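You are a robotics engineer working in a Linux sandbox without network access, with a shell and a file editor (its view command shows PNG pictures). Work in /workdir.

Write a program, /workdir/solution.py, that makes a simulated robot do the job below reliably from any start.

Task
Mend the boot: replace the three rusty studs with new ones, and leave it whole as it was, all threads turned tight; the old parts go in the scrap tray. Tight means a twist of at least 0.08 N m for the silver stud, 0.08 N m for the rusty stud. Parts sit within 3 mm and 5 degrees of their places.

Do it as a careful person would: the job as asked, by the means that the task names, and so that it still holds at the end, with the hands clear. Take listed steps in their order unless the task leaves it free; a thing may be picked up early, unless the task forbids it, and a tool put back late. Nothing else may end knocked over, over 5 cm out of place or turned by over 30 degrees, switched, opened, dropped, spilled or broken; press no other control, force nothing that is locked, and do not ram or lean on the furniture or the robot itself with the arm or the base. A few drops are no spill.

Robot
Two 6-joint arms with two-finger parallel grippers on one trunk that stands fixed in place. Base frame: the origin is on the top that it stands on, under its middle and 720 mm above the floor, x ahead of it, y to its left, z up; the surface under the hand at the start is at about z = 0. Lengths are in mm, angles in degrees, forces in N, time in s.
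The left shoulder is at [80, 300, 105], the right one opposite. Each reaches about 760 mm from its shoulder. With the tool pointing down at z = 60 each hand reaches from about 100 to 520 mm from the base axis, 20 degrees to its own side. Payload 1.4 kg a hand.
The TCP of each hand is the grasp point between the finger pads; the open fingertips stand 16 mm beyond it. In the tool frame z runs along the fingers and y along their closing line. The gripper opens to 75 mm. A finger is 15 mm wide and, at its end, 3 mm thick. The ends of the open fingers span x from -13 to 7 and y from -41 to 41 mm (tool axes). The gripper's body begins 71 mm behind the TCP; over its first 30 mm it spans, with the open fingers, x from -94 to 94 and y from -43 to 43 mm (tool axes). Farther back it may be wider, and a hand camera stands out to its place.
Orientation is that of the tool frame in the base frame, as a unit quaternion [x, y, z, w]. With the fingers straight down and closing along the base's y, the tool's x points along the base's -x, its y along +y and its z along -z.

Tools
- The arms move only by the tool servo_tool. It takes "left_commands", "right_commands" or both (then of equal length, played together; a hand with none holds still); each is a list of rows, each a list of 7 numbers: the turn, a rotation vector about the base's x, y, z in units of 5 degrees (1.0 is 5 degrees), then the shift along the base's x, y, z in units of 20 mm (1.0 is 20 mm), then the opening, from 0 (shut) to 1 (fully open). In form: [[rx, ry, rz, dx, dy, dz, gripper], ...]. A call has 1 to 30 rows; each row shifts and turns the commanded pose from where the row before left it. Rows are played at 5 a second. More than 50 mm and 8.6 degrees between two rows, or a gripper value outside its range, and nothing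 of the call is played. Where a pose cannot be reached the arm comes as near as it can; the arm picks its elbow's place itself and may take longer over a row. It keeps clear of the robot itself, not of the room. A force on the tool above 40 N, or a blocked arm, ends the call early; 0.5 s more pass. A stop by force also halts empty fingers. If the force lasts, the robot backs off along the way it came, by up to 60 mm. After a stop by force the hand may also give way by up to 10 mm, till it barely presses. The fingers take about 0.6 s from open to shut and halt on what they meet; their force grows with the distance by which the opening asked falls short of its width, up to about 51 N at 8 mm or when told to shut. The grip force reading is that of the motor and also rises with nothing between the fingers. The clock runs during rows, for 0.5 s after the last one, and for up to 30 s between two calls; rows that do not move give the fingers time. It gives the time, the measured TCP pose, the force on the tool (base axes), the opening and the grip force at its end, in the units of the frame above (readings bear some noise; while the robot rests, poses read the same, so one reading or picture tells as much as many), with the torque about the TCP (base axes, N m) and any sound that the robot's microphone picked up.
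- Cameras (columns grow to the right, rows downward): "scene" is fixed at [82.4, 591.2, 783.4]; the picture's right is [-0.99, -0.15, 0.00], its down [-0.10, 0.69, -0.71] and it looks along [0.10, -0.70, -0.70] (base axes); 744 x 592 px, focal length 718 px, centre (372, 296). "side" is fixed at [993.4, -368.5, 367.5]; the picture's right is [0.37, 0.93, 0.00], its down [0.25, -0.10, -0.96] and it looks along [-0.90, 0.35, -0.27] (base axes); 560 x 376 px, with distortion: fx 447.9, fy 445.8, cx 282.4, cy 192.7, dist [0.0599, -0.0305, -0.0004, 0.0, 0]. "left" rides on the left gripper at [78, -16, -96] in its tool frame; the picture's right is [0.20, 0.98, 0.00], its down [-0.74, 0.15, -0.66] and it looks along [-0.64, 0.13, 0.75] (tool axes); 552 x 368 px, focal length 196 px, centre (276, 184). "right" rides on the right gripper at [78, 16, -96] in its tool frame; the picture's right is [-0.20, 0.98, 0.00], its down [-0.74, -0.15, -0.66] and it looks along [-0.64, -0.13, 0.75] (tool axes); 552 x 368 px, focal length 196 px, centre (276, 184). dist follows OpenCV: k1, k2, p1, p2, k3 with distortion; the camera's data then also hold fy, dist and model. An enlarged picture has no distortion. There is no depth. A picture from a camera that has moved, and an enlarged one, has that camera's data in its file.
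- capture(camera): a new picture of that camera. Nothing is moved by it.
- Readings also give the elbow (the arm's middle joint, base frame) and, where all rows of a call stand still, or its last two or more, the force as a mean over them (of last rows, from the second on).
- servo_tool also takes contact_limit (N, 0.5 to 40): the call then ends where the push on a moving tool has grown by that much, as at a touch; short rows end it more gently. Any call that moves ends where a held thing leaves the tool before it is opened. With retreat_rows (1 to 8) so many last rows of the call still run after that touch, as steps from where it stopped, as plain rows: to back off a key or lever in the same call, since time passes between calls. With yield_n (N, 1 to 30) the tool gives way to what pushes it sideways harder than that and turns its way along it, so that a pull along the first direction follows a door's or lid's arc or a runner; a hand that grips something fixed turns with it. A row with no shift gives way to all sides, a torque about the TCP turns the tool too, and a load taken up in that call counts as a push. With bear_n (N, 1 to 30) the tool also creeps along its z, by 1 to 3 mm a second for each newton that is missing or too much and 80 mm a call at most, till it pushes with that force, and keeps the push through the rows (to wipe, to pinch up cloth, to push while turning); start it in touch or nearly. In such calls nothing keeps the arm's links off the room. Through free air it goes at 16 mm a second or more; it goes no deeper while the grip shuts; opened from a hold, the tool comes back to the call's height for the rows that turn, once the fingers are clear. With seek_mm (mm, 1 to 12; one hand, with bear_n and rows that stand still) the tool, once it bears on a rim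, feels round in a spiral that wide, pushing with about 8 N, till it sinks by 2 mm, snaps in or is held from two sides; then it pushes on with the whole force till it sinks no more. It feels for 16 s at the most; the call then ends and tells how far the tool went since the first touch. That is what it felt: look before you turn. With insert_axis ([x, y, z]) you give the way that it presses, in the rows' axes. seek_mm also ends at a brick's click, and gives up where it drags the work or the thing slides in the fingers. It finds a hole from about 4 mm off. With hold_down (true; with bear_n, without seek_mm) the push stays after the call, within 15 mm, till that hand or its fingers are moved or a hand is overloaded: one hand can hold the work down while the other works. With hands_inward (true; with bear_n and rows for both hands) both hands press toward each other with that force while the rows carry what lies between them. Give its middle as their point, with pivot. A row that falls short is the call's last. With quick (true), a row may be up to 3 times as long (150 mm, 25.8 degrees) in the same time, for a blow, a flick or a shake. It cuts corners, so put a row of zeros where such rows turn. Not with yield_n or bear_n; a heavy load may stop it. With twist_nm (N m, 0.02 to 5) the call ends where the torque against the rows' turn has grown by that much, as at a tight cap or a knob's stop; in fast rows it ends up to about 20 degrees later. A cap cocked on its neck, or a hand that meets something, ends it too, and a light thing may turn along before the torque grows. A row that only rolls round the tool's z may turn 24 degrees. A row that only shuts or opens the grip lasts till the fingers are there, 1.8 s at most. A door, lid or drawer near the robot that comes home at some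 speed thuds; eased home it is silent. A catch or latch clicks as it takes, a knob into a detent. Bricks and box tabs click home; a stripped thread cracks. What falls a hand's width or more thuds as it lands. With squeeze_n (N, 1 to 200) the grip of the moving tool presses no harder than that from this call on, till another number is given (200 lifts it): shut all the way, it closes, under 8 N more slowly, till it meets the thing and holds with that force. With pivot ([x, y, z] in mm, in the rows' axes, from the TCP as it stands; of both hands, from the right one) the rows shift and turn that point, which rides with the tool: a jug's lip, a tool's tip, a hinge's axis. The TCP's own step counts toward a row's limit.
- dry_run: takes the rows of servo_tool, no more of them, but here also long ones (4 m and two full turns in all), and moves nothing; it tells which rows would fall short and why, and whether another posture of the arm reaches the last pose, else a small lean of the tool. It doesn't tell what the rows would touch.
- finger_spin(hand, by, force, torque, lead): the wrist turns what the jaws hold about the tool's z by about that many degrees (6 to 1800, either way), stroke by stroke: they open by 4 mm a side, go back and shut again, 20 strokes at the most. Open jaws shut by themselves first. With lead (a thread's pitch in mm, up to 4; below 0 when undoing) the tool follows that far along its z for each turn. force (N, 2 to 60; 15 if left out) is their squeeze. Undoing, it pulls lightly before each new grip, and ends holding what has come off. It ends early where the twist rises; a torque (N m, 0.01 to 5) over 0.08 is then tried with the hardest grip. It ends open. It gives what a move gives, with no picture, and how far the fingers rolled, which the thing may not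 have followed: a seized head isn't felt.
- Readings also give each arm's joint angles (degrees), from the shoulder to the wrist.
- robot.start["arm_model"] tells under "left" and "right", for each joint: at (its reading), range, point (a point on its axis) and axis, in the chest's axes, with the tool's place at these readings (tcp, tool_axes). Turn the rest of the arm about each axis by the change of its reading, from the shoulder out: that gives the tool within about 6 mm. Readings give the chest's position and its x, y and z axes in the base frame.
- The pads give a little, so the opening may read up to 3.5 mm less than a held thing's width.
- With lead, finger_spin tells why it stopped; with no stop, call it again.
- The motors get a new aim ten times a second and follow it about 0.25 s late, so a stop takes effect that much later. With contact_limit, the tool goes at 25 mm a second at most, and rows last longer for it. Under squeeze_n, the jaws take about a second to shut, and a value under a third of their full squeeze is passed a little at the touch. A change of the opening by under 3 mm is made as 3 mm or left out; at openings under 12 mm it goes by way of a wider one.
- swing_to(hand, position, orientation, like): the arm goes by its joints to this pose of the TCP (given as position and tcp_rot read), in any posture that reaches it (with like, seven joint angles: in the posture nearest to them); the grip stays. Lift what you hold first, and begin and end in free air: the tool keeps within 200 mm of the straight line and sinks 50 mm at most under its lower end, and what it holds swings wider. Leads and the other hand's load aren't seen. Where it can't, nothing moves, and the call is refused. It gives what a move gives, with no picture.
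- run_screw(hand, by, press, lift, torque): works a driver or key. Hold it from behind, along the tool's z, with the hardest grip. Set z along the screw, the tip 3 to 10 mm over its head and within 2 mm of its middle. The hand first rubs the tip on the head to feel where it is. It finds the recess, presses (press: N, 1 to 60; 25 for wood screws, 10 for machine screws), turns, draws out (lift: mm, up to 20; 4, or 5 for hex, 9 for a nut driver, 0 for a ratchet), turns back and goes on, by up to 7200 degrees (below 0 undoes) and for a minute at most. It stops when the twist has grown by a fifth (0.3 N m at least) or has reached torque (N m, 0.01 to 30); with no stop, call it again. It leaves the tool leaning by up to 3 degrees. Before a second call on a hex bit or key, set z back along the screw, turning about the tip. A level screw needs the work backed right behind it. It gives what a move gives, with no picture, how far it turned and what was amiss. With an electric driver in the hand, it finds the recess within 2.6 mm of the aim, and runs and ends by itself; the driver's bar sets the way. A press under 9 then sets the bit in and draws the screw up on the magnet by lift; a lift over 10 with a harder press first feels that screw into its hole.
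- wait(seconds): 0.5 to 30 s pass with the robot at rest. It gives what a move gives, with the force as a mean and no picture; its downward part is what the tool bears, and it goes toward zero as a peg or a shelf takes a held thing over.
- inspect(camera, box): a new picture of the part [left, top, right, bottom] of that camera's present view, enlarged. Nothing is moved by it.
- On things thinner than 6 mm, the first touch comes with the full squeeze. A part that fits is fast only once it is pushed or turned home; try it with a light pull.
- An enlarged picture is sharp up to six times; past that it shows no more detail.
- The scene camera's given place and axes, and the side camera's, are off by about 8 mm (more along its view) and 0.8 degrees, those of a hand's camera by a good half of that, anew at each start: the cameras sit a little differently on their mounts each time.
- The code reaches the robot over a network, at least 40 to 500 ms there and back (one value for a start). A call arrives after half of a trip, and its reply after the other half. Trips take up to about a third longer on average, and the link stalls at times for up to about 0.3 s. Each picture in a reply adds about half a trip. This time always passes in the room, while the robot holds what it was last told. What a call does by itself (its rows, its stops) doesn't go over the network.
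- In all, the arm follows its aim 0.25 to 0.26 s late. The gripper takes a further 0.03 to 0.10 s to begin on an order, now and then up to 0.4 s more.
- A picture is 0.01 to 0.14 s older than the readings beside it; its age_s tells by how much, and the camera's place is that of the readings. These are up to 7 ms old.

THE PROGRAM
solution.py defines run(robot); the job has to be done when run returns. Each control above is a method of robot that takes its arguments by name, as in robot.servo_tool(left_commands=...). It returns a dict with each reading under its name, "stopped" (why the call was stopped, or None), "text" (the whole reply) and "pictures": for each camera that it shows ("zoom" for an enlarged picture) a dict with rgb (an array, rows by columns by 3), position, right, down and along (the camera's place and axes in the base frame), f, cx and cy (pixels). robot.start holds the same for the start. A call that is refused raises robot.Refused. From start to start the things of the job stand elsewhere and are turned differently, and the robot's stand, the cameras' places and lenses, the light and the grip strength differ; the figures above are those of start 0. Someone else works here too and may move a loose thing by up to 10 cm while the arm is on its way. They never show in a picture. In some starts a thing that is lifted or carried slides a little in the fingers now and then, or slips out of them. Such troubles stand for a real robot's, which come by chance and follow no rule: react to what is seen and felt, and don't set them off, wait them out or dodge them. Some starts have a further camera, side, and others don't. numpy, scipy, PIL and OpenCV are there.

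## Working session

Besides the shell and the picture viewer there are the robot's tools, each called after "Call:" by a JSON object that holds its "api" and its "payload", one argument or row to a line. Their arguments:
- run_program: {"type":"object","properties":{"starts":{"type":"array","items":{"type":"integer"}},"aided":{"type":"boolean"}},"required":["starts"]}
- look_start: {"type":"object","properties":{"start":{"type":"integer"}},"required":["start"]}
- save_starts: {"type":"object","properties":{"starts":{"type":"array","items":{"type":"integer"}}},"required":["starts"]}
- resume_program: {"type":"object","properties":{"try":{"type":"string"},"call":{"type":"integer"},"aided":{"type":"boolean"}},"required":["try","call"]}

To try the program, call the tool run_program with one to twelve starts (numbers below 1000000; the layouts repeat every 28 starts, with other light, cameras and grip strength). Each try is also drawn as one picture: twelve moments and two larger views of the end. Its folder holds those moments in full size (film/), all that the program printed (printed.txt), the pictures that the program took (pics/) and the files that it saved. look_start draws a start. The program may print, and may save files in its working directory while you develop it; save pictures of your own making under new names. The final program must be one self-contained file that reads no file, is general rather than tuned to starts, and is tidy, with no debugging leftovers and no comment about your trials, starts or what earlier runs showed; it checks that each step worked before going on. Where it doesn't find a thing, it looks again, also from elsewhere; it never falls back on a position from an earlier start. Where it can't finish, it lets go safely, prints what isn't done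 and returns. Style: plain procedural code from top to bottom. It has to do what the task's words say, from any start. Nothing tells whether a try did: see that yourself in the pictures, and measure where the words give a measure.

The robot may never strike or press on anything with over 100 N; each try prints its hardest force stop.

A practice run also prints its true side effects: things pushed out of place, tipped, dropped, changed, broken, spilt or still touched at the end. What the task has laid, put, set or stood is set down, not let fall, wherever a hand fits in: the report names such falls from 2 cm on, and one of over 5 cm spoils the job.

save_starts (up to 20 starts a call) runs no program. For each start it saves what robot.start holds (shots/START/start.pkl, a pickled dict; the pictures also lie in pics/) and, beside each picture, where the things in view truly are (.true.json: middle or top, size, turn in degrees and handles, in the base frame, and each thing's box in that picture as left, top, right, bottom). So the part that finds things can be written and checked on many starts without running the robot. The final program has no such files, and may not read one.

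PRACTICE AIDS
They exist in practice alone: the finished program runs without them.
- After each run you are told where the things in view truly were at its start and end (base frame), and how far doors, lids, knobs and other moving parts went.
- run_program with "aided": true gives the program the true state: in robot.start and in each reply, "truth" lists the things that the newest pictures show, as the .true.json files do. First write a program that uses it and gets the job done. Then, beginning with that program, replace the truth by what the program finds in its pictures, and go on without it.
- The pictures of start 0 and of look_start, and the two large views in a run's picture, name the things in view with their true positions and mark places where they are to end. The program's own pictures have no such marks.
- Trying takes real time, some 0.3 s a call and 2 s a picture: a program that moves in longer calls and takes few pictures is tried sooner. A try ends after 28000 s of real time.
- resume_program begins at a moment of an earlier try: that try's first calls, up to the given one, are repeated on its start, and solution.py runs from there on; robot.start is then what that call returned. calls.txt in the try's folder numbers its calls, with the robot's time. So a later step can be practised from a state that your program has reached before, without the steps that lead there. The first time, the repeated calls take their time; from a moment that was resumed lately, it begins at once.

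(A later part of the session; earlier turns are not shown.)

```bash
cd /workdir; cat src/d_sight.py src/e_ways.py
```

```text
# ---------------------------------------------------------------- the hand cameras


def tints(rgb):
    """How much redder than green, and how much greener than blue, colours are."""
    red, green, blue = np.moveaxis(np.log(np.asarray(rgb, np.float32) + 8), -1, 0)
    return red - green, green - blue


def shoot(camera, box=None):
    """A whole or enlarged picture, freed of the colour cast that the camera showed at the start."""
    if box is None:
        data = call('capture', camera=camera)['pictures'][camera]
    else:
        data = call('inspect', camera=camera, box=[int(round(side)) for side in box])['pictures']['zoom']
    red, yellow = np.clip(np.median(tints(STATE['robot'].start['pictures'][camera]['rgb']), axis=(1, 2)), -0.15, 0.15)
    return dict(rgb=np.clip(data['rgb'] * np.exp([-red, 0, yellow]) + 0.5, 0, 255).astype(np.uint8),
                f=data['f'], centre=np.array([data['cx'], data['cy']]), eye=np.array(data['position']),
                axes=np.column_stack([data['right'], data['down'], data['along']]), hidden=np.zeros(data['rgb'].shape[:2], np.uint8))


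def zoom_box(hand, point, zoom):
    """The part of a hand's view that shows a point (tool axes) enlarged."""
    camera = ARM[hand]['camera']
    half = camera['size'] / 2 / zoom
    middle = np.clip(project(camera, point), half, camera['size'] - half)
    return np.r_[middle - half, middle + half]


def calibrate_camera(hand):
    """Finds the hand camera's true place on the gripper from the open fingers. Tells whether they showed clearly."""
    p, R = read_pose(hand)
    whole = STATE['robot'].start['pictures'][hand]
    camera = ARM[hand]['camera'] = dict(f=whole['f'], centre=np.array([whole['cx'], whole['cy']]), size=np.array(whole['rgb'].shape[1::-1]))
    edges = finger_edges(reading(hand, 'grip_width'))
    picture = shoot(hand, np.r_[camera['centre'] - [90, 79], camera['centre'] + [94, 44]])
    step = max(0.5, 156 / picture['f'])
    shifts = grid(picture['axes'].T, [17, 17, 28], [step, step, 2.5])
    shift, _ = best_shift(picture, placed(edges[::2], p, R), shifts, 1.2)
    p, R, quality, _ = fit([picture], lambda eye: edges, p + shift, R, [5, 3, 2, 2], (12, 12, 12, 0.4, 0.4, 0.4), (p, R))
    camera.update(eye=(picture['eye'] - p) @ R, axes=R.T @ picture['axes'])
    return quality > 0.65


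def put_camera(hand, picture):
    """Sets a hand's picture at the place where that hand is believed to be."""
    p, R = tool(hand)
    camera = ARM[hand]['camera']
    picture.update(eye=p + R @ camera['eye'], axes=R @ camera['axes'])
    return p, R


def hiding(picture, solids):
    """The picture with convex solids masked."""
    mask = np.zeros_like(picture['hidden'])
    for solid in solids:
        if ((solid - picture['eye']) @ picture['axes'][:, 2]).min() > 5:
            cv2.fillConvexPoly(mask, cv2.convexHull(np.round(project(picture, solid)).astype(np.int32)), 1)
    return dict(picture, hidden=picture['hidden'] | cv2.dilate(mask, np.ones((3, 3))))


def look(hand, at=None, zoom=3.0):
    """A picture from a hand, whole or enlarged about the point at, with the hand itself masked."""
    p, R = tool(hand)
    picture = shoot(hand, None if at is None else zoom_box(hand, (at - p) @ R, zoom))
    put_camera(hand, picture)
    return hiding(picture, [solid @ R.T + p for solid in hand_solids(reading(hand, 'grip_width'))])


def is_rust(rgb):
    red, yellow = tints(rgb)
    return (red > 0.37) & (yellow > 0.2)


def is_green(rgb):
    red, yellow = tints(rgb)
    return (red < -0.18) & (yellow > 0.1)


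def is_wood(rgb):
    red, yellow = tints(rgb)
    return (red > 0.1) & (red < 0.4) & (yellow > 0.18)


def share_of(picture, colour, p, radius):
    """How much of what a picture shows round a point has a colour."""
    points = p + grid(picture['axes'].T[:2], [radius, radius], [radius / 4] * 2)
    pixels = project(picture, points[in_view(picture, points)]).astype(int)
    return colour(picture['rgb'][pixels[:, 1], pixels[:, 0]]).sum() / max(1, len(pixels))


def patches(picture, colour, spread):
    found = cv2.morphologyEx(colour(cv2.blur(picture['rgb'], (3, 3))).astype(np.uint8), cv2.MORPH_OPEN, np.ones((3, 3)))
    return cv2.dilate(found, np.ones((2 * spread + 1, 2 * spread + 1)))


def only_near(picture, colour):
    """The picture with everything masked that isn't near this colour."""
    return dict(picture, hidden=picture['hidden'] | (1 - patches(picture, colour, 9))) if colour else picture


# ---------------------------------------------------------------- keeping track of the boot, the board and the arms' errors

BOOT = dict(name='boot', model=boot_model, height=SOLE_HEIGHT, colour=None, slots=np.arange(24, 27))
BOARD = dict(name='board', model=board_model, height=BOARD_HEIGHT, colour=is_wood, slots=np.arange(27, 30))
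TRAY = dict(name='scrap tray', model=tray_model, height=BOARD_HEIGHT + 4 + TRAY_DEPTH, colour=is_green)
FIRST_SPREAD = np.diag(np.r_[([1.5] * 6 + [5] * 3 + [1] * 3) * 2, [25, 25, 2] * 2] ** 2)


def learn(hand, thing, p, R, information):
    """Shares the difference between a thing's believed and seen pose between it and the arm's errors (a Kalman step)."""
    arm, q = ARM[hand], joints(hand)
    moved = np.abs(q - arm['sighted at']).max()
    strayed = max(0.0, np.linalg.norm((p - thing['p'])[:2]) - 12)
    own, spread = np.r_[arm['slots'], thing['slots']], STATE['spread']
    spread[own, own] += np.r_[[0] * 6, [0.5 + 0.01 * moved] * 3, [0.25 + 0.005 * moved] * 3, [0.5 + strayed] * 2, 0.25 + strayed / 3] ** 2
    lever = np.eye(6)
    lever[:3, 3:] = np.radians(np.cross(np.eye(3), thing['p'] - tool(hand, q)[0])).T
    H = np.zeros((6, len(spread)))
    H[:, own] = np.c_[-lever @ np.c_[forward(hand, q)[2], np.eye(6)], np.eye(6)[:, [0, 1, 5]]]
    spread = STATE['spread'] = np.linalg.inv(np.linalg.inv(spread) + H.T @ information @ H)
    step = spread @ H.T @ information @ np.r_[p - thing['p'], rotvec(R @ thing['R'].T)]
    arm['sighted at'] = q
    for other in ARM.values():
        offsets, shift, twist = np.split(step[other['slots']], [6, 9])
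        other.update(offsets=other['offsets'] + offsets, shift=other['shift'] + shift, twist=rot(twist) @ other['twist'])
    for other in (BOOT, BOARD):
        if 'p' in other:
            x, y, yaw = step[other['slots']]
            other.update(p=other['p'] + [x, y, 0], R=spin(yaw) @ other['R'])


def refind(picture, thing):
    """Fits a thing to a picture, searching ever more widely round its believed pose."""
    model, p, R = thing['model'], thing['p'], thing['R']
    edges = visible(picture, model, p, R)
    if len(edges) < 50:
        return p, R, 0.0, None
    fits = [fit([picture], model, p, R, [8, 6, 4, 3, 2, 2], (15, 15, 15, 3, 3, 5))]
    if fits[-1][2] < 0.6:
        shift, _ = best_shift(picture, edges[::3], grid(np.eye(3), [24, 24, 18], [2, 2, 3]), 2.5)
        fits.append(fit([picture], model, p + shift, R, [12, 10, 8, 6, 4, 3, 2, 2], (15, 15, 15, 3, 3, 5)))
    if fits[-1][2] < 0.6:
        turns = [spin(yaw) @ R for yaw in range(-44, 45, 4)]
        p, R, _ = locate(only_near(picture, thing['colour']), model, p, turns, 130, 2.5, (20, 20, 10, 2, 2, 10), (-14, 0, 14), 2)
        if len(visible(picture, model, p, R)) > 0.6 * len(edges):
            fits.append(fit([picture], model, p, R, [4, 3, 2, 2], (15, 15, 15, 3, 3, 5)))
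    return max(fits, key=lambda result: result[2])


def sight(hand, thing, picture):
    """Corrects the believed poses of a hand and of the boot or board by a picture. Tells whether that thing is in it."""
    p, R, quality, information = refind(picture, thing)
    if quality < 0.48 or R[2, 2] < 0.99:
        return False
    for _ in range(2):
        p_old, R_old = tool(hand)
        learn(hand, thing, p, R, information)
        p_new, R_new = put_camera(hand, picture)
        p, R = p_new + R_new @ R_old.T @ (p - p_old), R_new @ R_old.T @ R
        if np.linalg.norm(p_new - p_old) < 2:
            break
    return True


def spot_tray(picture):
    """Sets the tray's pose from a picture, if it shows there."""
    turns = [spin(yaw) for yaw in range(0, 180, 4)]
    p, R, quality = locate(only_near(picture, is_green), tray_model, np.r_[TRAY['p'][:2], TRAY['height']], turns, 140, 2.5, (20, 20, 3, 2, 2, 10))
    if quality > 0.5:
        TRAY.update(p=p, R=spin(heading(R[:, 0])))
    return quality > 0.5


def spot_cup(picture):
    """Notes a cup that a picture shows within the right arm's reach."""
    middle = np.r_[picture['eye'][:2], CUP_HEIGHT]
    p, _, quality = locate(picture, cup_model, middle, [np.eye(3)], 330, 2.5, (20, 20, 6, 2, 2, 1), (-8, 0, 8))
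    if quality > 0.6:
        STATE['cups'] = [cup for cup in STATE['cups'] if np.linalg.norm(cup - p) > 2 * CUP_RADIUS] + [p]


# ---------------------------------------------------------------- choosing poses and ways

CLEAR_HEIGHT = 155.0        # above the boot's studs and whatever stands round the work
POSTS = [(0, 0, 32, 2000), (60, 300, 60, 170), (60, -300, 60, 170)]     # the mast and the arms' feet: x, y, radius, height
PARKED = {'left': (35, 230), 'right': (-10, 200)}                       # bearing and distance from the arm's foot


def hand_points(width):
    """Points on the outside of a gripper, its camera and its wrist, in tool axes."""
    half, lines = width / 2, []
    for side in (-1, 1):
        for y in side * np.array([[half] * 4, [half + 3, half + 8, half + 20, 43]]):
            lines.append(np.c_[[6, 6, 6, -6, -31, -56, -94], y[[2, 1, 0, 0, 1, 2, 3]], [-40, -11, 16, 16, -11, -40, -68]])
    lines += [[[x0, -y, z], [x1, -y, z], [x1, y, z], [x0, y, z], [x0, -y, z]]
              for x0, x1, y, z in ((-94, 8, 43, -68), (-94, 8, 43, -100), (65, 100, 34, -95), (65, 100, 34, -125))]
    corners = [np.array(line, float) for line in lines]
    return np.vstack(corners + [along_line(line, 6)[:, :3] for line in corners] + [ring([-44, 0, z], 36, 12)[:, :3] for z in (-130, -170, -210)])


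def outside_box(points, thing, middle, half):
    """Level distance of points from a rectangle in a thing's axes; below zero inside."""
    return (np.abs(((points - thing['p']) @ thing['R'])[..., :2] - middle) - half).max(axis=-1)


def outside_sole(points):
    x, y, _ = np.moveaxis((points - BOOT['p']) @ BOOT['R'], -1, 0)
    return np.maximum(np.abs(y) - np.interp(x, *SOLE.T), np.abs(x) - SOLE[-1, 0])


def seat(k, height=0.0):
    return BOOT['p'] + BOOT['R'] @ SEATS[k] + UP * height


def ground(p):
    """Height of what a stud at p lies on."""
    if p[2] > SOLE_HEIGHT / 2:
        return SOLE_HEIGHT
    if outside_box(p, TRAY, 0, TRAY_HALF) < 0:
        return TRAY['p'][2] - TRAY_DEPTH
    if outside_box(p, BOARD, RACK_MIDDLE, RACK_HALF) < 0:
        return BOARD_HEIGHT + RACK_HEIGHT
    return BOARD_HEIGHT if outside_box(p, BOARD, 0, BOARD_HALF) < 0 else 0.0


def room(points, floor, spare=None, studs=()):
    """The least gap between a hand's points and what stands above the floor level; gaps to low things count double."""
    z = points[:, 2]

    def post(x, y, radius, height):
        return np.maximum(np.hypot(points[:, 0] - x, points[:, 1] - y) - radius, z - height).min()

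    gaps = [post(*numbers) for numbers in POSTS] + [post(x, y, CUP_RADIUS + 3, CUP_HEIGHT + 3) for x, y, _ in STATE['cups']]
    gaps += [post(*seat(k)[:2], 10, seat(k, 0 if state == 'empty' else 19)[2]) for k, state in enumerate(STATE['seats']) if k != spare]
    gaps += [10 * (z.min() + 1.5), np.maximum(outside_sole(points), 10 * (z - floor + 1.5) if floor == SOLE_HEIGHT else z - SOLE_HEIGHT).min()]
    low = [(outside_box(points, BOARD, 0, BOARD_HALF), BOARD_HEIGHT), (outside_box(points, BOARD, RACK_MIDDLE, RACK_HALF), BOARD_HEIGHT + RACK_HEIGHT),
           (np.abs(outside_box(points, TRAY, 0, TRAY_HALF - 2)) - 3, TRAY['p'][2])]
    low += [(np.linalg.norm((points - p)[:, :2], axis=1) - 12, p[2] + 9) for p in studs]
    return min(gaps + [np.maximum(2 * beside, 2 * (z - top) if top > floor + 1 else 10 * (z - top + 1.5)).min() for beside, top in low])


def choose(hand, options, floor, spare=None, studs=(), rise=0.0):
    """The best of the options (cost, p, R, opening) by the room round the hand and its joints' leeway: p, R, opening and merit."""
    shapes = {width: hand_points(width) for width in {option[3] for option in options}}
    rooms = [min(10.0, room(shapes[width] @ R.T + p, floor, spare, studs)) for _, p, R, width in options]
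    best, best_merit = None, -np.inf
    for gap, (cost, p, R, width) in sorted(zip(rooms, options), key=lambda pair: pair[1][0] - pair[0]):
        if gap > 0 and gap - cost > best_merit:
            gap = min([gap] + [1.5 * leeway(hand, solve(hand, p + UP * height, R)) for height in {0, rise}])
            if gap > 0 and gap - cost > best_merit:
                best, best_merit = (p, R, width, gap - cost), gap - cost
    return best


def lowest(hand, q):
    p, R = tool(hand, q)
    return p[2] + (np.array([[6, 0, 25], [-6, 0, 25], [-94, 43, -68], [-94, -43, -68], [100, 32, -95], [100, -32, -95]]) @ R[2]).min()


def raised(hand, q):
    """Joint angles that lift the hand clear of everything."""
    p, R = tool(hand, q)
    return q if lowest(hand, q) > CLEAR_HEIGHT else leaning(hand, p + UP * (CLEAR_HEIGHT - lowest(hand, q)), R)


def travel(hand, p, R):
    """Goes up, over everything and down again to a pose, after parking the other hand."""
    other = 'left' if hand == 'right' else 'right'
    if not ARM[other]['parked']:
        park(other)
    go_over(hand, p, R)


def go_over(hand, p, R):
    ARM[hand]['parked'] = False
    goal = leaning(hand, p, R)
    rise, above = raised(hand, joints(hand)), raised(hand, goal)
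    over = between(hand, rise, above)
    for q in over:
        q[2] += max(0, CLEAR_HEIGHT - lowest(hand, q)) / min(-2.0, forward(hand, q)[2][2, 2])
    follow(hand, line(hand, *tool(hand, rise), rate=12) + over + line(hand, *tool(hand, goal), rate=12, start=above), rate=12)
    if np.linalg.norm(tool(hand)[0] - tool(hand, goal)[0]) > 25:
        raise Trouble(f'the {hand} hand fell short of its place')


def aloft(hand, yaw, distance):
    """A pose high above the table at this bearing and distance from an arm's foot."""
    return np.r_[ARM[hand]['model']['point'][0][:2], CLEAR_HEIGHT + 26] + spin(yaw) @ [distance, 0, 0], facing(yaw)


def park(hand):
    go_over(hand, *aloft(hand, *PARKED[hand]))
    ARM[hand]['parked'] = True
```

```bash
cd /workdir; cat src/f_finding.py src/g_turning.py
```

```text
# ---------------------------------------------------------------- finding things

VIEWS = [(0, 140), (50, 170), (-50, 170), (25, 290), (-20, 290), (60, 290), (75, 220), (45, 380), (70, 400), (0, 390), (-55, 290)]
LYING = [spin(yaw) @ rot([0, -tilt, 0]) @ spin(roll)
         for tilt, roll in ((90, 0), (90, 30), (110, 0), (70, 0), (70, 30), (42, 0)) for yaw in range(0, 360, 10)]
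LYING_HEIGHT = 9.0      # of a lying stud's middle


def find(thing):
    """Looks for the boot, board or tray with the scene camera, and failing that from one place after another."""
    for view in [None] + VIEWS:
        if view:
            travel('right', *aloft('right', *view))
        picture = only_near(look('right') if view else shoot('scene'), thing['colour'])
        p, R, quality = locate(picture, thing['model'], np.array([300, 0, thing['height']]), [spin(yaw) for yaw in range(0, 360, 4)],
                               560, 2.5, (20, 20, 8, 2, 2, 10), (-14, 0, 14) if view else (0,), 6)
        if quality > 0.5:
            thing.update(p=np.r_[p[:2], thing['height']], R=spin(heading(R[:, 0])))
            for slot in thing.get('slots', []):
                STATE['spread'][slot] = STATE['spread'][:, slot] = FIRST_SPREAD[slot]
            return
    raise Trouble(f"the {thing['name']} is not to be seen")


def view_boot(hand, place):
    """Brings a hand high above a place (boot axes) and sights the boot from there. Returns the picture."""
    for _ in range(4):
        p = BOOT['p'] + BOOT['R'] @ place
        yaw = bearing(hand, p)
        travel(hand, np.r_[p[:2], CLEAR_HEIGHT + 26] - spin(yaw) @ [20, 0, 0], facing(yaw))
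        picture = look(hand)
        if not sight(hand, BOOT, picture):
            park(hand)
            find(BOOT)
        elif np.linalg.norm((BOOT['p'] + BOOT['R'] @ place - tool(hand)[0])[:2]) < 60:
            return picture
    raise Trouble('the boot is not where it was seen')


def sight_boot(hand):
    """Sights the boot from close by, where it has to be about as believed."""
    before = tool(hand)[0] - BOOT['p']
    if not sight(hand, BOOT, look(hand)) or np.linalg.norm(tool(hand)[0] - BOOT['p'] - before) > 20:
        raise Trouble('the boot is not where it was seen')


def survey():
    """A picture from the right hand, by which the board and any cup are noted."""
    picture = look('right')
    sight('right', BOARD, picture)
    spot_cup(picture)
    return picture


def disc(radius, inner=0.0):
    distance = np.hypot(*np.mgrid[-int(radius):int(radius) + 1, -int(radius):int(radius) + 1])
    kernel = ((distance <= radius) & (distance >= inner)).astype(np.float32)
    return kernel / kernel.sum()


def stud_spots(picture, height, rusty):
    """Places at this height that may hold a stud: small patches with edges all ways and of its colour. The likeliest come first."""
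    places, colours, seen = top_view(picture, np.r_[picture['eye'][:2], height], 420, 1.5)
    light = np.log(colours.astype(np.float32) + 8)
    odd = ((light - np.log(cv2.medianBlur(colours, 31).astype(np.float32) + 8)) ** 2).sum(axis=2)
    odd /= odd + 0.04
    gx, gy = (cv2.Sobel(light.mean(axis=2), cv2.CV_32F, dx, 1 - dx, scale=0.125) for dx in (1, 0))
    gx, gy = np.array([gx, gy]) / np.sqrt(gx * gx + gy * gy + 0.001)

    def mean(values, *radii):
        return cv2.filter2D((values * seen).astype(np.float32), -1, disc(*radii))

    xx, xy, yy = mean(gx * gx, 8), mean(gx * gy, 8), mean(gy * gy, 8)
    score = xx + yy - np.hypot(xx - yy, 2 * xy) - 0.7 * mean(gx * gx + gy * gy, 19, 11) + 0.3 * (mean(odd, 8) - mean(odd, 19, 11))
    score = (score + 0.3) * mean(is_rust(colours), 4) if rusty else score * mean(np.exp(-light.var(axis=2) / 0.0075), 4.5)
    on_sole = outside_sole(picture['eye'] + (places - picture['eye']) * (picture['eye'][2] - SOLE_HEIGHT - 9) / (picture['eye'][2] - height))
    score *= (np.linalg.norm(places - picture['eye'], axis=2) < 460) & (on_sole < 0 if height > SOLE_HEIGHT else on_sole > 8)
    for k, state in enumerate(STATE['seats']):
        score *= (state == 'empty') | (np.linalg.norm(places - seat(k, 5), axis=2) > 19)
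    if rusty:
        score *= outside_box(places, TRAY, 0, TRAY_HALF) > 0
    peaks = (score == cv2.dilate(score, np.ones((13, 13)))) & (score > 0.2)
    return places[peaks][np.argsort(-score[peaks])]


def lying_stud(p, R=None, span=14):
    """The stud that lies near p, from an enlarged picture: its pose, the quality of the fit and whether it is rusty."""
    picture = look('right', p, np.clip(np.linalg.norm(p - tool('right')[0]) / 40 + 2.5, 3, 6))
    middle, best = np.r_[p[:2], ground(p) + LYING_HEIGHT], (p, R, 0.0)
    for turns, height in ([] if R is None else [([R], 0)]) + [(LYING, 0), (LYING, -9), (LYING, 9)]:
        if best[2] < 0.46 and (height == 0 or best[2] > 0.22):
            best = max(best, locate(picture, stud_model, middle, turns, span, 0.5, (10, 10, 5, 15, 15, 15), (height,), 8), key=lambda pose: pose[2])
    return dict(p=best[0], R=best[1], quality=best[2], rusty=bool(is_rust(colour_at(picture, best[0], 5))))


def studs_in(picture, rusty, wanted):
    """The loose studs of one kind in a picture, each made sure of in an enlargement."""
    studs = []
    for spot in list(stud_spots(picture, SOLE_HEIGHT + LYING_HEIGHT, rusty)[:2]) + list(stud_spots(picture, 13, rusty)[:8]):
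        if len(studs) < wanted and all(np.linalg.norm(spot - stud['p']) > 16 for stud in studs):
            stud = lying_stud(spot)
            if stud['quality'] > 0.38 and stud['rusty'] == rusty and all(np.linalg.norm(stud['p'] - other['p']) > 12 for other in studs):
                studs.append(stud)
    return studs


def find_loose(rusty, wanted):
    """A loose stud of one kind, looked for from place to place; one that gave trouble is taken last."""
    def troubles(stud):
        return sum(np.linalg.norm(stud['p'] - p) < 20 for p in STATE['tried'])

    found = []
    for view in VIEWS:
        travel('right', *aloft('right', *view))
        studs = studs_in(survey(), rusty, wanted)
        found += [stud for stud in studs if all(np.linalg.norm(stud['p'] - other['p']) > 20 for other in found)]
        if len(found) >= wanted or any(troubles(stud) == 0 for stud in found):
            break
    if not found:
        raise Trouble(f"no loose {'rusty' if rusty else 'new'} stud is to be seen")
    stud = max(found, key=lambda stud: stud['quality'] - troubles(stud))
    STATE['tried'].append(stud['p'])
    return dict(stud, neighbours=[other['p'] for other in found if other is not stud])


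def seated_stud(hand, k):
    """The stud on a seat, from an enlarged picture: how far it stands out, the yaw at which jaws meet its flats, and its kind."""
    picture = look(hand, seat(k, 8), 4)
    fits = [fit([picture], stud_model, seat(k, HEX_HALF + height), spin(yaw), [8, 5, 3, 2, 2], (0.4, 0.4, 4, 0.5, 0.5, 15))
            for height in (0, 2.6, 5.2) for yaw in range(0, 60, 15)]
    p, R, quality, _ = max(fits, key=lambda result: result[2])
    if quality < 0.33:
        return None
    return dict(out=p[2] - seat(k, HEX_HALF)[2], flats=heading(R[:, 0]) + 30, rusty=bool(is_rust(colour_at(picture, p + 5 * UP, 4))))


def holding(hand):
    if reading(hand, 'grip_width') < 10:
        ARM[hand]['held'] = None
    return ARM[hand]['held'] is not None


def held_pose(hand):
    """Where the stud in a hand is believed to be."""
    if not holding(hand):
        raise Trouble('the stud slipped out of the fingers')
    p, R = tool(hand)
    return p + R @ ARM[hand]['held'][0], R @ ARM[hand]['held'][1]


def note_held(hand, p, R):
    p_tool, R_tool = tool(hand)
    ARM[hand]['held'] = (p - p_tool) @ R_tool * [1, 0, 1], R_tool.T @ R


def measure_held(hand):
    """Finds how the stud sits in the fingers. Tells whether it showed clearly."""
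    p, R = held_pose(hand)
    picture, axes = look(hand, p, 4), tool(hand)[1]
    shifts, best = grid(axes.T, [6, 1, 6], [0.75, 1, 0.75]), (p, R, 0.0)
    for tilt, turn in [(0, 0), (15, 0), (-15, 0), (0, 20), (0, -20), (30, 0), (-30, 0), (0, 45), (0, -45)]:
        for roll in (0, 20, 40):
            if best[2] < 0.5:
                R_try = rot(axes @ [0, tilt, turn]) @ R @ spin(roll)
                p_try = p + best_shift(picture, visible(picture, stud_model, p, R_try)[::2], shifts, 2.0)[0]
                best = max(best, fit([picture], stud_model, p_try, R_try, [8, 5, 3, 2, 2], (5, 1, 5, 10, 10, 10), axes=axes)[:3], key=lambda pose: pose[2])
    if best[2] > 0.38:
        ARM[hand]['held'] = (best[0] - tool(hand)[0]) @ axes, axes.T @ best[1]
    return best[2] > 0.38


# ---------------------------------------------------------------- turning a stud on its seat

OPEN = 31.0                         # the opening that clears a stud
ON_HEX = np.array([0, 0, 13.0])     # where the hexagon's middle is between the fingers
THREAD = 5.5                        # turns, and mm, from tight to free


def on_stud(k, yaw, lean, out):
    """The tool pose that has a seat's stud between the fingers."""
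    R = facing(yaw, lean)
    return seat(k, HEX_HALF + lean / 12 + out) - R @ ON_HEX, R


def plan_strokes(hand, k):
    """The lean and the least and greatest yaw of the best stroke that a hand can make at a seat, with its merit."""
    shape, yaws = hand_points(OPEN), bearing(hand, seat(k)) + np.arange(-120, 121, 10)
    best = dict(merit=-np.inf)
    for lean in (0, 6, 12, 20, 28):
        first = None
        for yaw in yaws:
            p, R = on_stud(k, yaw, lean, 0)
            fine = room(shape @ R.T + p, SOLE_HEIGHT, k) > 2 and all(leeway(hand, solve(hand, p + UP * z, R)) > 3.5 for z in (0, 10))
            first = None if not fine else yaw if first is None else first
            merit = -np.inf if first is None else min(180, (yaw - first + 1) // 60 * 60) + 0.01 * (yaw - first) - 3 * lean
            if merit > best['merit'] and yaw - first > 65:
                best = dict(hand=hand, k=k, lean=lean, least=first, greatest=yaw, merit=merit)
    return best


def begin_strokes(k):
    """Brings the better hand down round a seat's stud. Returns the plan of its strokes, or None if no stud is there."""
    hand = max(ARM, key=lambda hand: plan_strokes(hand, k)['merit'] + (40 if hand == 'right' else 0))
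    view_boot(hand, SEATS[k])
    plan = plan_strokes(hand, k)
    if 'lean' not in plan:
        raise Trouble('a seat is out of reach')
    open_to(hand, OPEN)
    plan['yaw'] = (plan['least'] + plan['greatest']) / 2
    move(hand, *on_stud(k, plan['yaw'], plan['lean'], 29), rate=12)
    sight_boot(hand)
    stud = seated_stud(hand, k)
    STATE['seats'][k] = 'loose' if stud else 'empty'
    if stud:
        plan.update(stud)
        move(hand, *on_stud(k, plan['yaw'], plan['lean'], 0.5 * plan['out']), speed=12)
        return plan


def roll(plan, yaw, rate, bias=0.0, **options):
    """Turns the hand about the stud to this yaw. Tells whether a twist stopped it."""
    hand, path = plan['hand'], [joints(plan['hand'])]
    for between_yaw in np.linspace(plan['yaw'], yaw, int(abs(yaw - plan['yaw']) / rate) + 2)[1:]:
        path.append(leaning(hand, *on_stud(plan['k'], between_yaw, plan['lean'], 0.5 * np.clip(plan['out'], 0, THREAD) + bias), path[-1]))
    stopped = follow(hand, path[1:], rate=rate, free=ARM[hand]['opening'] > 0, **options)
    plan['yaw'] += wrap(heading(tool(hand)[1][:, 1]) - 90 - (middle := (plan['yaw'] + yaw) / 2)) + middle - plan['yaw']
    return stopped


def take_hold(plan, way, squeeze):
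    """Lets go, goes back as far as it can for a stroke this way round (1 undoes) and grips the flats. Returns the width."""
    hand = plan['hand']
    end = plan['least'] if way > 0 else plan['greatest']
    yaw = end + way * ((way * (plan['flats'] - end) + 3) % 60 - 3)
    open_to(hand, OPEN)
    roll(plan, yaw, 20)
    sight_boot(hand)
    p, R = on_stud(plan['k'], yaw, plan['lean'], 0.5 * np.clip(plan['out'], 0, THREAD))
    settle(hand, p + R @ ON_HEX, R, ON_HEX, 1.3, 2)
    width = shut(hand, squeeze)
    if width < 14:
        raise Trouble('the fingers missed the stud')
    return width


def stroke(plan, way, squeeze, rate, bias, **options):
    """Grips the stud and turns it as far as the hand goes. Tells whether a twist stopped it."""
    width = take_hold(plan, way, squeeze)
    start = plan['yaw']
    stopped = roll(plan, plan['greatest'] if way > 0 else plan['least'], rate, bias, **options)
    plan['out'] += (plan['yaw'] - start) / 360
    plan['flats'] = plan['yaw'] + (30 if min(width, reading(plan['hand'], 'grip_width')) > 17.6 else 0)
    return stopped


def comes_out(hand, k):
    """Pulls lightly on the stud that a hand grips, and lifts it off its seat if it is free."""
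    p, R = tool(hand)
    move(hand, p + 6 * UP, R, free=False)
    if tool(hand)[0][2] - p[2] < 3.3 or reading(hand, 'grip_width') < 15:
        move(hand, p, R, free=False)
        return False
    note_held(hand, seat(k, HEX_HALF + THREAD) + tool(hand)[0] - p, spin(heading(R[:, 1])))
    STATE['seats'][k] = 'empty'
    return True


def unscrew(k):
    """Undoes a seat's stud, and ends with it in the hand."""
    plan = begin_strokes(k)
    while plan:
        stroke(plan, 1, 35, 12 if plan['out'] > 0.4 else 7, 0.5)
        if plan['out'] > THREAD - 1 and comes_out(plan['hand'], k):
            return
        if plan['out'] > THREAD + 2.5:
            raise Trouble('a stud did not come off')


def holds_twist(plan):
    """Turns the stud on in small steps until it forces the jaws apart, which takes over 0.2 N m. Tells whether it did."""
    hand = plan['hand']
    narrowest = take_hold(plan, -1, 22)
    start = plan['yaw']
    for turn in range(3, 31, 3):
        roll(plan, start - turn, 3, -0.5)
        narrowest = min(narrowest, reading(hand, 'grip_width'))
        if narrowest < 16.9 and reading(hand, 'grip_width') > narrowest + 0.35:
            return True
    plan['flats'] = plan['yaw']
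    return False


def screw_in(k):
    """Turns the stud that stands on a seat home and tight."""
    plan = begin_strokes(k)
    if not plan:
        raise Trouble('the new stud is not on its seat')
    hand = plan['hand']
    for _ in range(40):
        stopped = stroke(plan, -1, 25, 12 if plan['out'] > 1.5 else 7, -1.5, **({} if plan['out'] > 1.5 else {'twist_nm': 0.12}))
        if (stopped or plan['out'] < -1) and holds_twist(plan):
            break
        if plan['out'] < -3:
            raise Trouble('a stud turns without getting tight')
    open_to(hand, OPEN)
    move(hand, *on_stud(k, plan['yaw'], plan['lean'], 22), speed=12)
    sight_boot(hand)
    stud = seated_stud(hand, k)
    if not stud or stud['out'] > 1.2:
        raise Trouble('a stud is not home')
    STATE['seats'][k] = 'silver'
```

```bash
cd /workdir; cat src/h_carrying.py src/i_job.py
```

```text
# ---------------------------------------------------------------- carrying studs
# A lying stud can't be stood up with one grip. It is laid on the sole, where there is room to take it aslant from
# the dome's side; leaning the other way, the hand then holds it upright.

ASLANT = np.array([1.5, 0, 12.5])   # where the hexagon's middle is in a slanting grip
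STATIONS = [(-50, 0), (-35, 0), (-20, 0), (-50, 11), (-35, 11), (-20, 11), (-50, -11), (-35, -11), (-20, -11), (55, 0), (106, 0)]


def finger_tips(R, width):
    return np.array([[x, side * (width / 2 + 3), 16] for x in (-6, 6) for side in (-1, 1)]) @ R.T


def slanting_grips(p, axis):
    rise = np.degrees(np.arcsin(axis[2]))
    turns = [(abs(slant - 47) / 2, facing(heading(axis), rise - slant)) for slant in (47, 43, 39)]
    return [(cost, p - R @ ASLANT, R, OPEN) for cost, R in turns]


def upright_grips(stud, floor):
    """Grips from above at every yaw; those across the stud, upright and well open cost least."""
    axis, options = stud['R'][:, 2], []
    for turn in range(0, 360, 15):
        for lean, sideways in ((0, 0), (12, 0), (-12, 0), (25, 0), (-25, 0), (0, 12), (0, -12)):
            R = spin(heading(axis) + turn) @ rot([sideways, -lean, 0]) @ DOWN
            across = STUD_HULL @ stud['R'].T @ R[:, 1]
            middle = stud['p'] + axis + R[:, 1] * ((across.max() + across.min()) / 2 - axis @ R[:, 1])
            for play in (5, 3):
                width = round(np.ptp(across) + 2 * play)
                depth = (floor + 1 - middle[2] - finger_tips(R, width)[:, 2].min()) / -R[2, 2]
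                cost = min(3.0, abs(wrap(turn, 180)) / 10) + abs(lean) / 12 + abs(sideways) / 8 + (5 - play)
                options.append((cost, middle - depth * R[:, 2], R, width))
    return options


def plan_grip(stud, near=None):
    """The best grip on a lying stud; for a new stud, a slanting one where there is room for it."""
    floor = ground(stud['p'])
    p = np.r_[stud['p'][:2], floor + np.clip(stud['p'][2] - floor, 8.5, 11)]
    slanting = [] if stud['rusty'] else slanting_grips(np.r_[p[:2], floor + 8.5] if stud['R'][2, 2] < 0.2 else p, stud['R'][:, 2])
    options = [(cost - 5, *rest) for cost, *rest in slanting] + upright_grips(dict(stud, p=p), floor)
    if near is not None:
        options = [(cost + min(3.0, np.linalg.norm(rotvec(R @ near.T)) / 10), p, R, width) for cost, p, R, width in options]
    grip = choose('right', options, floor, studs=stud['neighbours'], rise=15)
    if not grip:
        raise Trouble('there is no room to grip a stud')
    return grip[:3]


def look_again(stud, span):
    """The stud's pose from where the hand is now; if it has been moved, it is looked for in the whole view."""
    picture = look('right')
    sight('right', BOOT if ground(stud['p']) == SOLE_HEIGHT else BOARD, picture)
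    spot_cup(picture)
    seen = lying_stud(stud['p'], stud['R'], span)
    if seen['quality'] < 0.33:
        seen = next(iter(studs_in(picture, stud['rusty'], 1)), None)
    if not seen or seen['rusty'] != stud['rusty']:
        raise Trouble('a stud is not where it was seen')
    return dict(stud, **seen)


def pick_up(stud):
    """Takes a lying stud with the right hand, looking at it anew from lower and lower down."""
    if ground(stud['p']) < SOLE_HEIGHT:
        yaw = bearing('right', stud['p'])
        travel('right', np.r_[stud['p'][:2], CLEAR_HEIGHT + 26], facing(yaw))
        stud = look_again(stud, 25)
    p, R, width = plan_grip(stud)
    height = 30 if ground(stud['p']) == SOLE_HEIGHT else 45
    travel('right', p + UP * height, R)
    for _ in range(5):
        open_to('right', width)
        stud = look_again(stud, 14)
        p, R, width = plan_grip(stud, R)
        p_now, R_now = tool('right')
        if np.linalg.norm((p - p_now)[:2]) > 15 or np.linalg.norm(rotvec(R @ R_now.T)) > 20:
            height = 35
            travel('right', p + UP * height, R)
        elif height > 20:
            height = 20
            move('right', p + UP * height, R, speed=12)
        else:
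            break
    else:
        raise Trouble('no grip on a stud could be settled on')
    open_to('right', width)
    move('right', p + 10 * UP, R, speed=10)
    settle('right', p + 10 * UP + R @ ON_HEX, R, ON_HEX, 1.3, 2)
    move('right', p, R, speed=5, free=False)
    if tool('right')[0][2] > p[2] + 4.5:
        raise Trouble('the fingers met something beside a stud')
    if shut('right', 25) < 12:
        raise Trouble('the fingers missed a stud')
    note_held('right', stud['p'], stud['R'])
    move('right', tool('right')[0] + 22 * UP, R, speed=8)
    measure_held('right')


def lowered(place, R, floor):
    """The tool position that has the right hand's stud over a place, and it or the fingers just on the floor."""
    middle, axes = ARM['right']['held']
    bottom = min(((STUD_HULL @ axes.T + middle) @ R[2]).min(), finger_tips(R, OPEN)[:, 2].min())
    return np.r_[(place - R @ middle)[:2], floor + 0.5 - bottom]


def let_go(hand):
    """Opens the fingers round a stud that has been set down and lifts them clear."""
    held_pose(hand)
    open_to(hand, reading(hand, 'grip_width') + 11)
    ARM[hand]['held'] = None
    p, R = tool(hand)
    move(hand, p + 24 * UP, R, speed=8)


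def plan_laying():
    """Where and how the held stud is laid on the sole, if possible so that it can be taken aslant."""
    axis = DOWN @ ARM['right']['held'][1][:, 2]
    upright = spin(-heading(axis)) @ DOWN
    level = spin(-heading(axis)) @ turn_onto(axis, axis * [1, 1, 0]) @ DOWN
    turns = [((abs(sideways) + abs(tilt - 6)) / 10, rot([sideways, -tilt, 0]) @ level) for sideways in (0, 12, -12, 24, -24) for tilt in (5, 20)]
    options = []
    for x, y in STATIONS:
        place = BOOT['p'] + BOOT['R'] @ [x, y, 8.5]
        yaws = np.arange(0, 360, 12)
        grips = [choose('right', slanting_grips(place, spin(yaw)[:, 0])[:1], SOLE_HEIGHT, rise=15) for yaw in yaws]
        merits = np.array([grip[3] if grip else -10 for grip in grips])
        for yaw, merit in zip(yaws, np.minimum(merits, (np.roll(merits, 1) + np.roll(merits, -1)) / 2)):
            for cost, R in (turns if merit > 0 else turns[:1]) + [(15, upright)]:
                options.append((cost - merit + (x > 0), lowered(place, spin(yaw) @ R, SOLE_HEIGHT), spin(yaw) @ R, OPEN))
    pose = choose('right', options, SOLE_HEIGHT, rise=12)
    if not pose:
        raise Trouble('there is no room to lay a stud on the sole')
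    return pose[:2]


def lay_on_sole():
    """Lays the held stud on the sole and returns it as it is believed to lie."""
    view_boot('right', np.r_[STATIONS[1], 0])
    measure_held('right')
    p, R = plan_laying()
    travel('right', p + 28 * UP, R)
    p, R = (p - BOOT['p']) @ BOOT['R'], BOOT['R'].T @ R
    sight_boot('right')
    p, R = BOOT['p'] + BOOT['R'] @ p, BOOT['R'] @ R
    move('right', p + 8 * UP, R, speed=12)
    move('right', p - UP, R, speed=5, free=False)
    p, R = held_pose('right')
    let_go('right')
    return dict(p=p, R=R, rusty=False, neighbours=[])


def plan_standing(hand, k, yaws=range(0, 360, 10)):
    """The tool's axes with which a hand can stand its stud in a seat's hole, or None."""
    middle, axes = ARM[hand]['held']
    upright = turn_onto(DOWN @ axes[:, 2], UP) @ DOWN
    upright = spin(90 - heading(upright[:, 1])) @ upright
    if upright[2, 2] > -0.58 or (upright @ middle)[2] - TIP > finger_tips(upright, 17)[:, 2].min() - 1.5:
        return None
    options = [(abs(wrap(yaw - bearing(hand, seat(k)))) / 45, seat(k, TIP) - spin(yaw) @ upright @ middle, spin(yaw) @ upright, OPEN) for yaw in yaws]
    pose = choose(hand, options, SOLE_HEIGHT, k, rise=8)
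    return pose and pose[1]


def tip_error(hand, k):
    """How far the held stud's tip is from the middle of a seat's hole."""
    p, R = held_pose(hand)
    return p - TIP * R[:, 2] - seat(k)


def stand_in_hole(hand, k):
    """Sets the held stud upright in a seat's hole, and lets go once the hole is felt and seen to hold it."""
    held_pose(hand)
    if np.linalg.norm(tip_error(hand, k)) > 15:
        view_boot(hand, SEATS[k])
        measure_held(hand)
        R = plan_standing(hand, k)
        if R is None:
            raise Trouble('the stud sits badly in the fingers')
        travel(hand, seat(k, TIP + 28) - R @ ARM[hand]['held'][0], R)
    for height, aside in ((12, None), (4, 0), (4, 0), (4, 1.5), (4, -1.5)):
        sight_boot(hand)
        if not measure_held(hand):
            raise Trouble('the stud in the fingers is not seen clearly')
        middle, axes = ARM[hand]['held']
        R = turn_onto(held_pose(hand)[1][:, 2], UP) @ tool(hand)[1]
        tip, along = middle - TIP * axes[:, 2], np.cross(R[:, 1], UP)
        move(hand, seat(k, height) - R @ tip, R, speed=8)
        if aside is None:
            continue
        sight_boot(hand)
        target = seat(k) + aside * R[:, 1]
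        settle(hand, target + 2 * UP, R, tip, 1.0, 3)
        ends = []
        for shift in (0, 4, -5, 5):
            move(hand, target + shift * along - 2.5 * UP - R @ tip, R, speed=2.5, free=False)
            ends.append(tool(hand)[0])
        sight_boot(hand)
        if measure_held(hand) and np.linalg.norm(ends[-1] - ends[-2]) < 4 and np.linalg.norm(tip_error(hand, k)[:2]) < 1.3:
            move(hand, (ends[-1] + ends[-2]) / 2 - UP, R, free=False)
            STATE['seats'][k] = 'loose'
            return let_go(hand)
        move(hand, seat(k, 5) - R @ tip, R, speed=8)
    raise Trouble('the stud did not find its hole')


def draw_out(k):
    """Takes the stud that stands loose in a seat's hole with the right hand."""
    view_boot('right', SEATS[k])
    stud = seated_stud('right', k)
    if not stud:
        STATE['seats'][k] = 'empty'
        raise Trouble('the old stud is not on its seat')
    options = [(abs(wrap(yaw - stud['flats'], 60)) / 10 + lean / 20, *on_stud(k, yaw, lean, THREAD - lean / 24), OPEN)
               for yaw in bearing('right', seat(k)) + np.arange(-40, 41, 5) for lean in range(0, 46, 5)]
    grip = choose('right', options, SOLE_HEIGHT, k, rise=10)
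    if not grip:
        raise Trouble('the old stud is out of reach')
    p, R = (grip[0] - BOOT['p']) @ BOOT['R'], BOOT['R'].T @ grip[1]
    open_to('right', OPEN)
    travel('right', grip[0] + 26 * UP, grip[1])
    for height in (10, 0):
        sight_boot('right')
        move('right', BOOT['p'] + BOOT['R'] @ p + UP * height, BOOT['R'] @ R, speed=8)
    settle('right', BOOT['p'] + BOOT['R'] @ (p + R @ ON_HEX), BOOT['R'] @ R, ON_HEX, 1.3, 2)
    if shut('right', 30) < 14 or not comes_out('right', k):
        raise Trouble('the old stud did not come out')


def view_tray():
    """Brings the right hand high above the tray. Returns the places of the rusty studs in it."""
    for _ in range(4):
        yaw = bearing('right', TRAY['p'])
        p = np.r_[TRAY['p'][:2], CLEAR_HEIGHT + 26] - spin(yaw) @ [15, 0, 0]
        travel('right', p, facing(yaw))
        picture = survey()
        if not spot_tray(picture):
            find(TRAY)
        elif np.linalg.norm((TRAY['p'] - p)[:2]) < 50:
            places, colours, seen = top_view(picture, TRAY['p'] - UP * (TRAY_DEPTH - LYING_HEIGHT), 100, 1.0)
            rust = (is_rust(colours) & seen & (outside_box(places, TRAY, 0, TRAY_HALF) < 0)).astype(np.uint8)
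            _, labels, sizes, middles = cv2.connectedComponentsWithStats(cv2.morphologyEx(rust, cv2.MORPH_OPEN, np.ones((3, 3))))
            return [places[int(y), int(x)] for (x, y), area in zip(middles[1:], sizes[1:, 4]) for _ in range(int(area / 330 + 0.7))]
    raise Trouble('the scrap tray is not where it was seen')


def put_in_tray():
    """Sets the held stud down on a free part of the tray's floor."""
    others = view_tray()
    measure_held('right')
    floor, yaw, options = TRAY['p'][2] - TRAY_DEPTH, bearing('right', TRAY['p']), []
    for offset in grid(TRAY['R'].T[:2], [40, 20], [20, 20]):
        place = TRAY['p'] + offset
        cost = sum(max(0.0, 45 - np.linalg.norm((place - other)[:2])) / 3 for other in others) + np.linalg.norm(offset) / 50
        options += [(cost + (abs(turn) + 2 * lean) / 40, lowered(place, facing(yaw + turn, lean), floor), facing(yaw + turn, lean), OPEN)
                    for turn in (0, 40, -40) for lean in (0, 12, 25)]
    pose = choose('right', options, floor)
    if not pose:
        raise Trouble('the scrap tray is out of reach')
    p, R, before = *pose[:2], TRAY['p']
    travel('right', p + 60 * UP, R)
    picture = look('right')
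    sight('right', BOARD, picture)
    if spot_tray(picture) and np.linalg.norm(TRAY['p'] - before) > 20 or not is_green(colour_at(picture, np.r_[p[:2], floor] + 12 * R[:, 0], 12)):
        raise Trouble('the scrap tray has been moved')
    move('right', p + 10 * UP, R, speed=15)
    move('right', p, R, speed=5, free=False)
    let_go('right')


# ---------------------------------------------------------------- the job


def get_bearings():
    """Finds the cameras' places, the boot, its rusty studs, the board and the tray."""
    for thing in (BOOT, BOARD, TRAY):
        find(thing)
    for k in range(len(SEATS)):
        if STATE['seats'][k] == 'unknown':
            picture = view_boot('right', SEATS[k])
            for j in np.flatnonzero([in_view(picture, seat(j, 10) + 0.8 * np.array(CORNERS)).all() for j in range(len(SEATS))]):
                STATE['seats'][j] = 'rusty' if is_rust(colour_at(picture, seat(j, 10), 4)) else 'silver'
    if 'unknown' in STATE['seats']:
        raise Trouble('not every stud of the boot was seen')


def take_out(k):
    """Brings the stud of a seat into the tray. The left hand can't reach the tray, so it leaves its stud to the right one."""
    if STATE['seats'][k] != 'empty' and not holding('left'):
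        unscrew(k)
    if holding('left'):
        stand_in_hole('left', k)
        draw_out(k)
    if holding('right'):
        put_in_tray()


def gather_scrap(count):
    """Sees that so many rusty studs are in the tray, and fetches any that fell on the way."""
    for _ in range(count + 1):
        if not holding('right'):
            missing = count - len(view_tray())
            if missing <= 0:
                return
            pick_up(find_loose(True, missing))
        put_in_tray()
    raise Trouble('a rusty stud is missing from the tray')


def put_in(k):
    """Fetches a new stud and screws it tight into a seat."""
    if STATE['seats'][k] == 'empty':
        if not holding('right'):
            pick_up(find_loose(False, STATE['seats'].count('empty')))
        for _ in range(3):
            if holding('right') and plan_standing('right', k) is not None:
                break
            pick_up(lay_on_sole())
        stand_in_hole('right', k)
    screw_in(k)


def attempt(step, *arguments, tries=5):
    """Runs a step until it works, with the hands made free in between. Tells whether it worked."""
    for _ in range(tries):
        try:
            for hand in ARM:
                if ARM[hand]['opening'] == 0 and not holding(hand):
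                    open_to(hand, OPEN)
            step(*arguments)
            return True
        except Trouble as trouble:
            print(f'{step.__name__}: {trouble}')
    return False


def clear_hands():
    if holding('left'):
        stand_in_hole('left', STATE['seats'].index('empty'))
    if holding('right'):
        lay_on_sole()
    for hand in ARM:
        if not ARM[hand]['parked']:
            park(hand)


def run(robot):
    STATE.update(robot=robot, reading=robot.start, seats=['unknown'] * len(SEATS), spread=FIRST_SPREAD.copy(), cups=[], tried=[])
    for hand in ARM:
        set_up_arm(hand)
        calibrate_camera(hand)
    undone = []
    if attempt(get_bearings):
        worn = [k for k, state in enumerate(STATE['seats']) if state == 'rusty']
        emptied = []
        for k in worn:
            attempt(take_out, k)
            if STATE['seats'][k] == 'empty':
                emptied.append(k)
                attempt(gather_scrap, len(emptied), tries=3)
            else:
                undone.append(f'the rusty stud of seat {k + 1} is not out')
        undone += [f'seat {k + 1} has no tight new stud' for k in emptied if not attempt(put_in, k, tries=8)]
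        if not attempt(gather_scrap, len(emptied), tries=2):
            undone.append('a rusty stud is not in the tray')
    else:
        undone.append('the boot, board or tray was not found')
    attempt(clear_hands)
    print('Not done: ' + '; '.join(undone) if undone else 'The boot is mended.')
```

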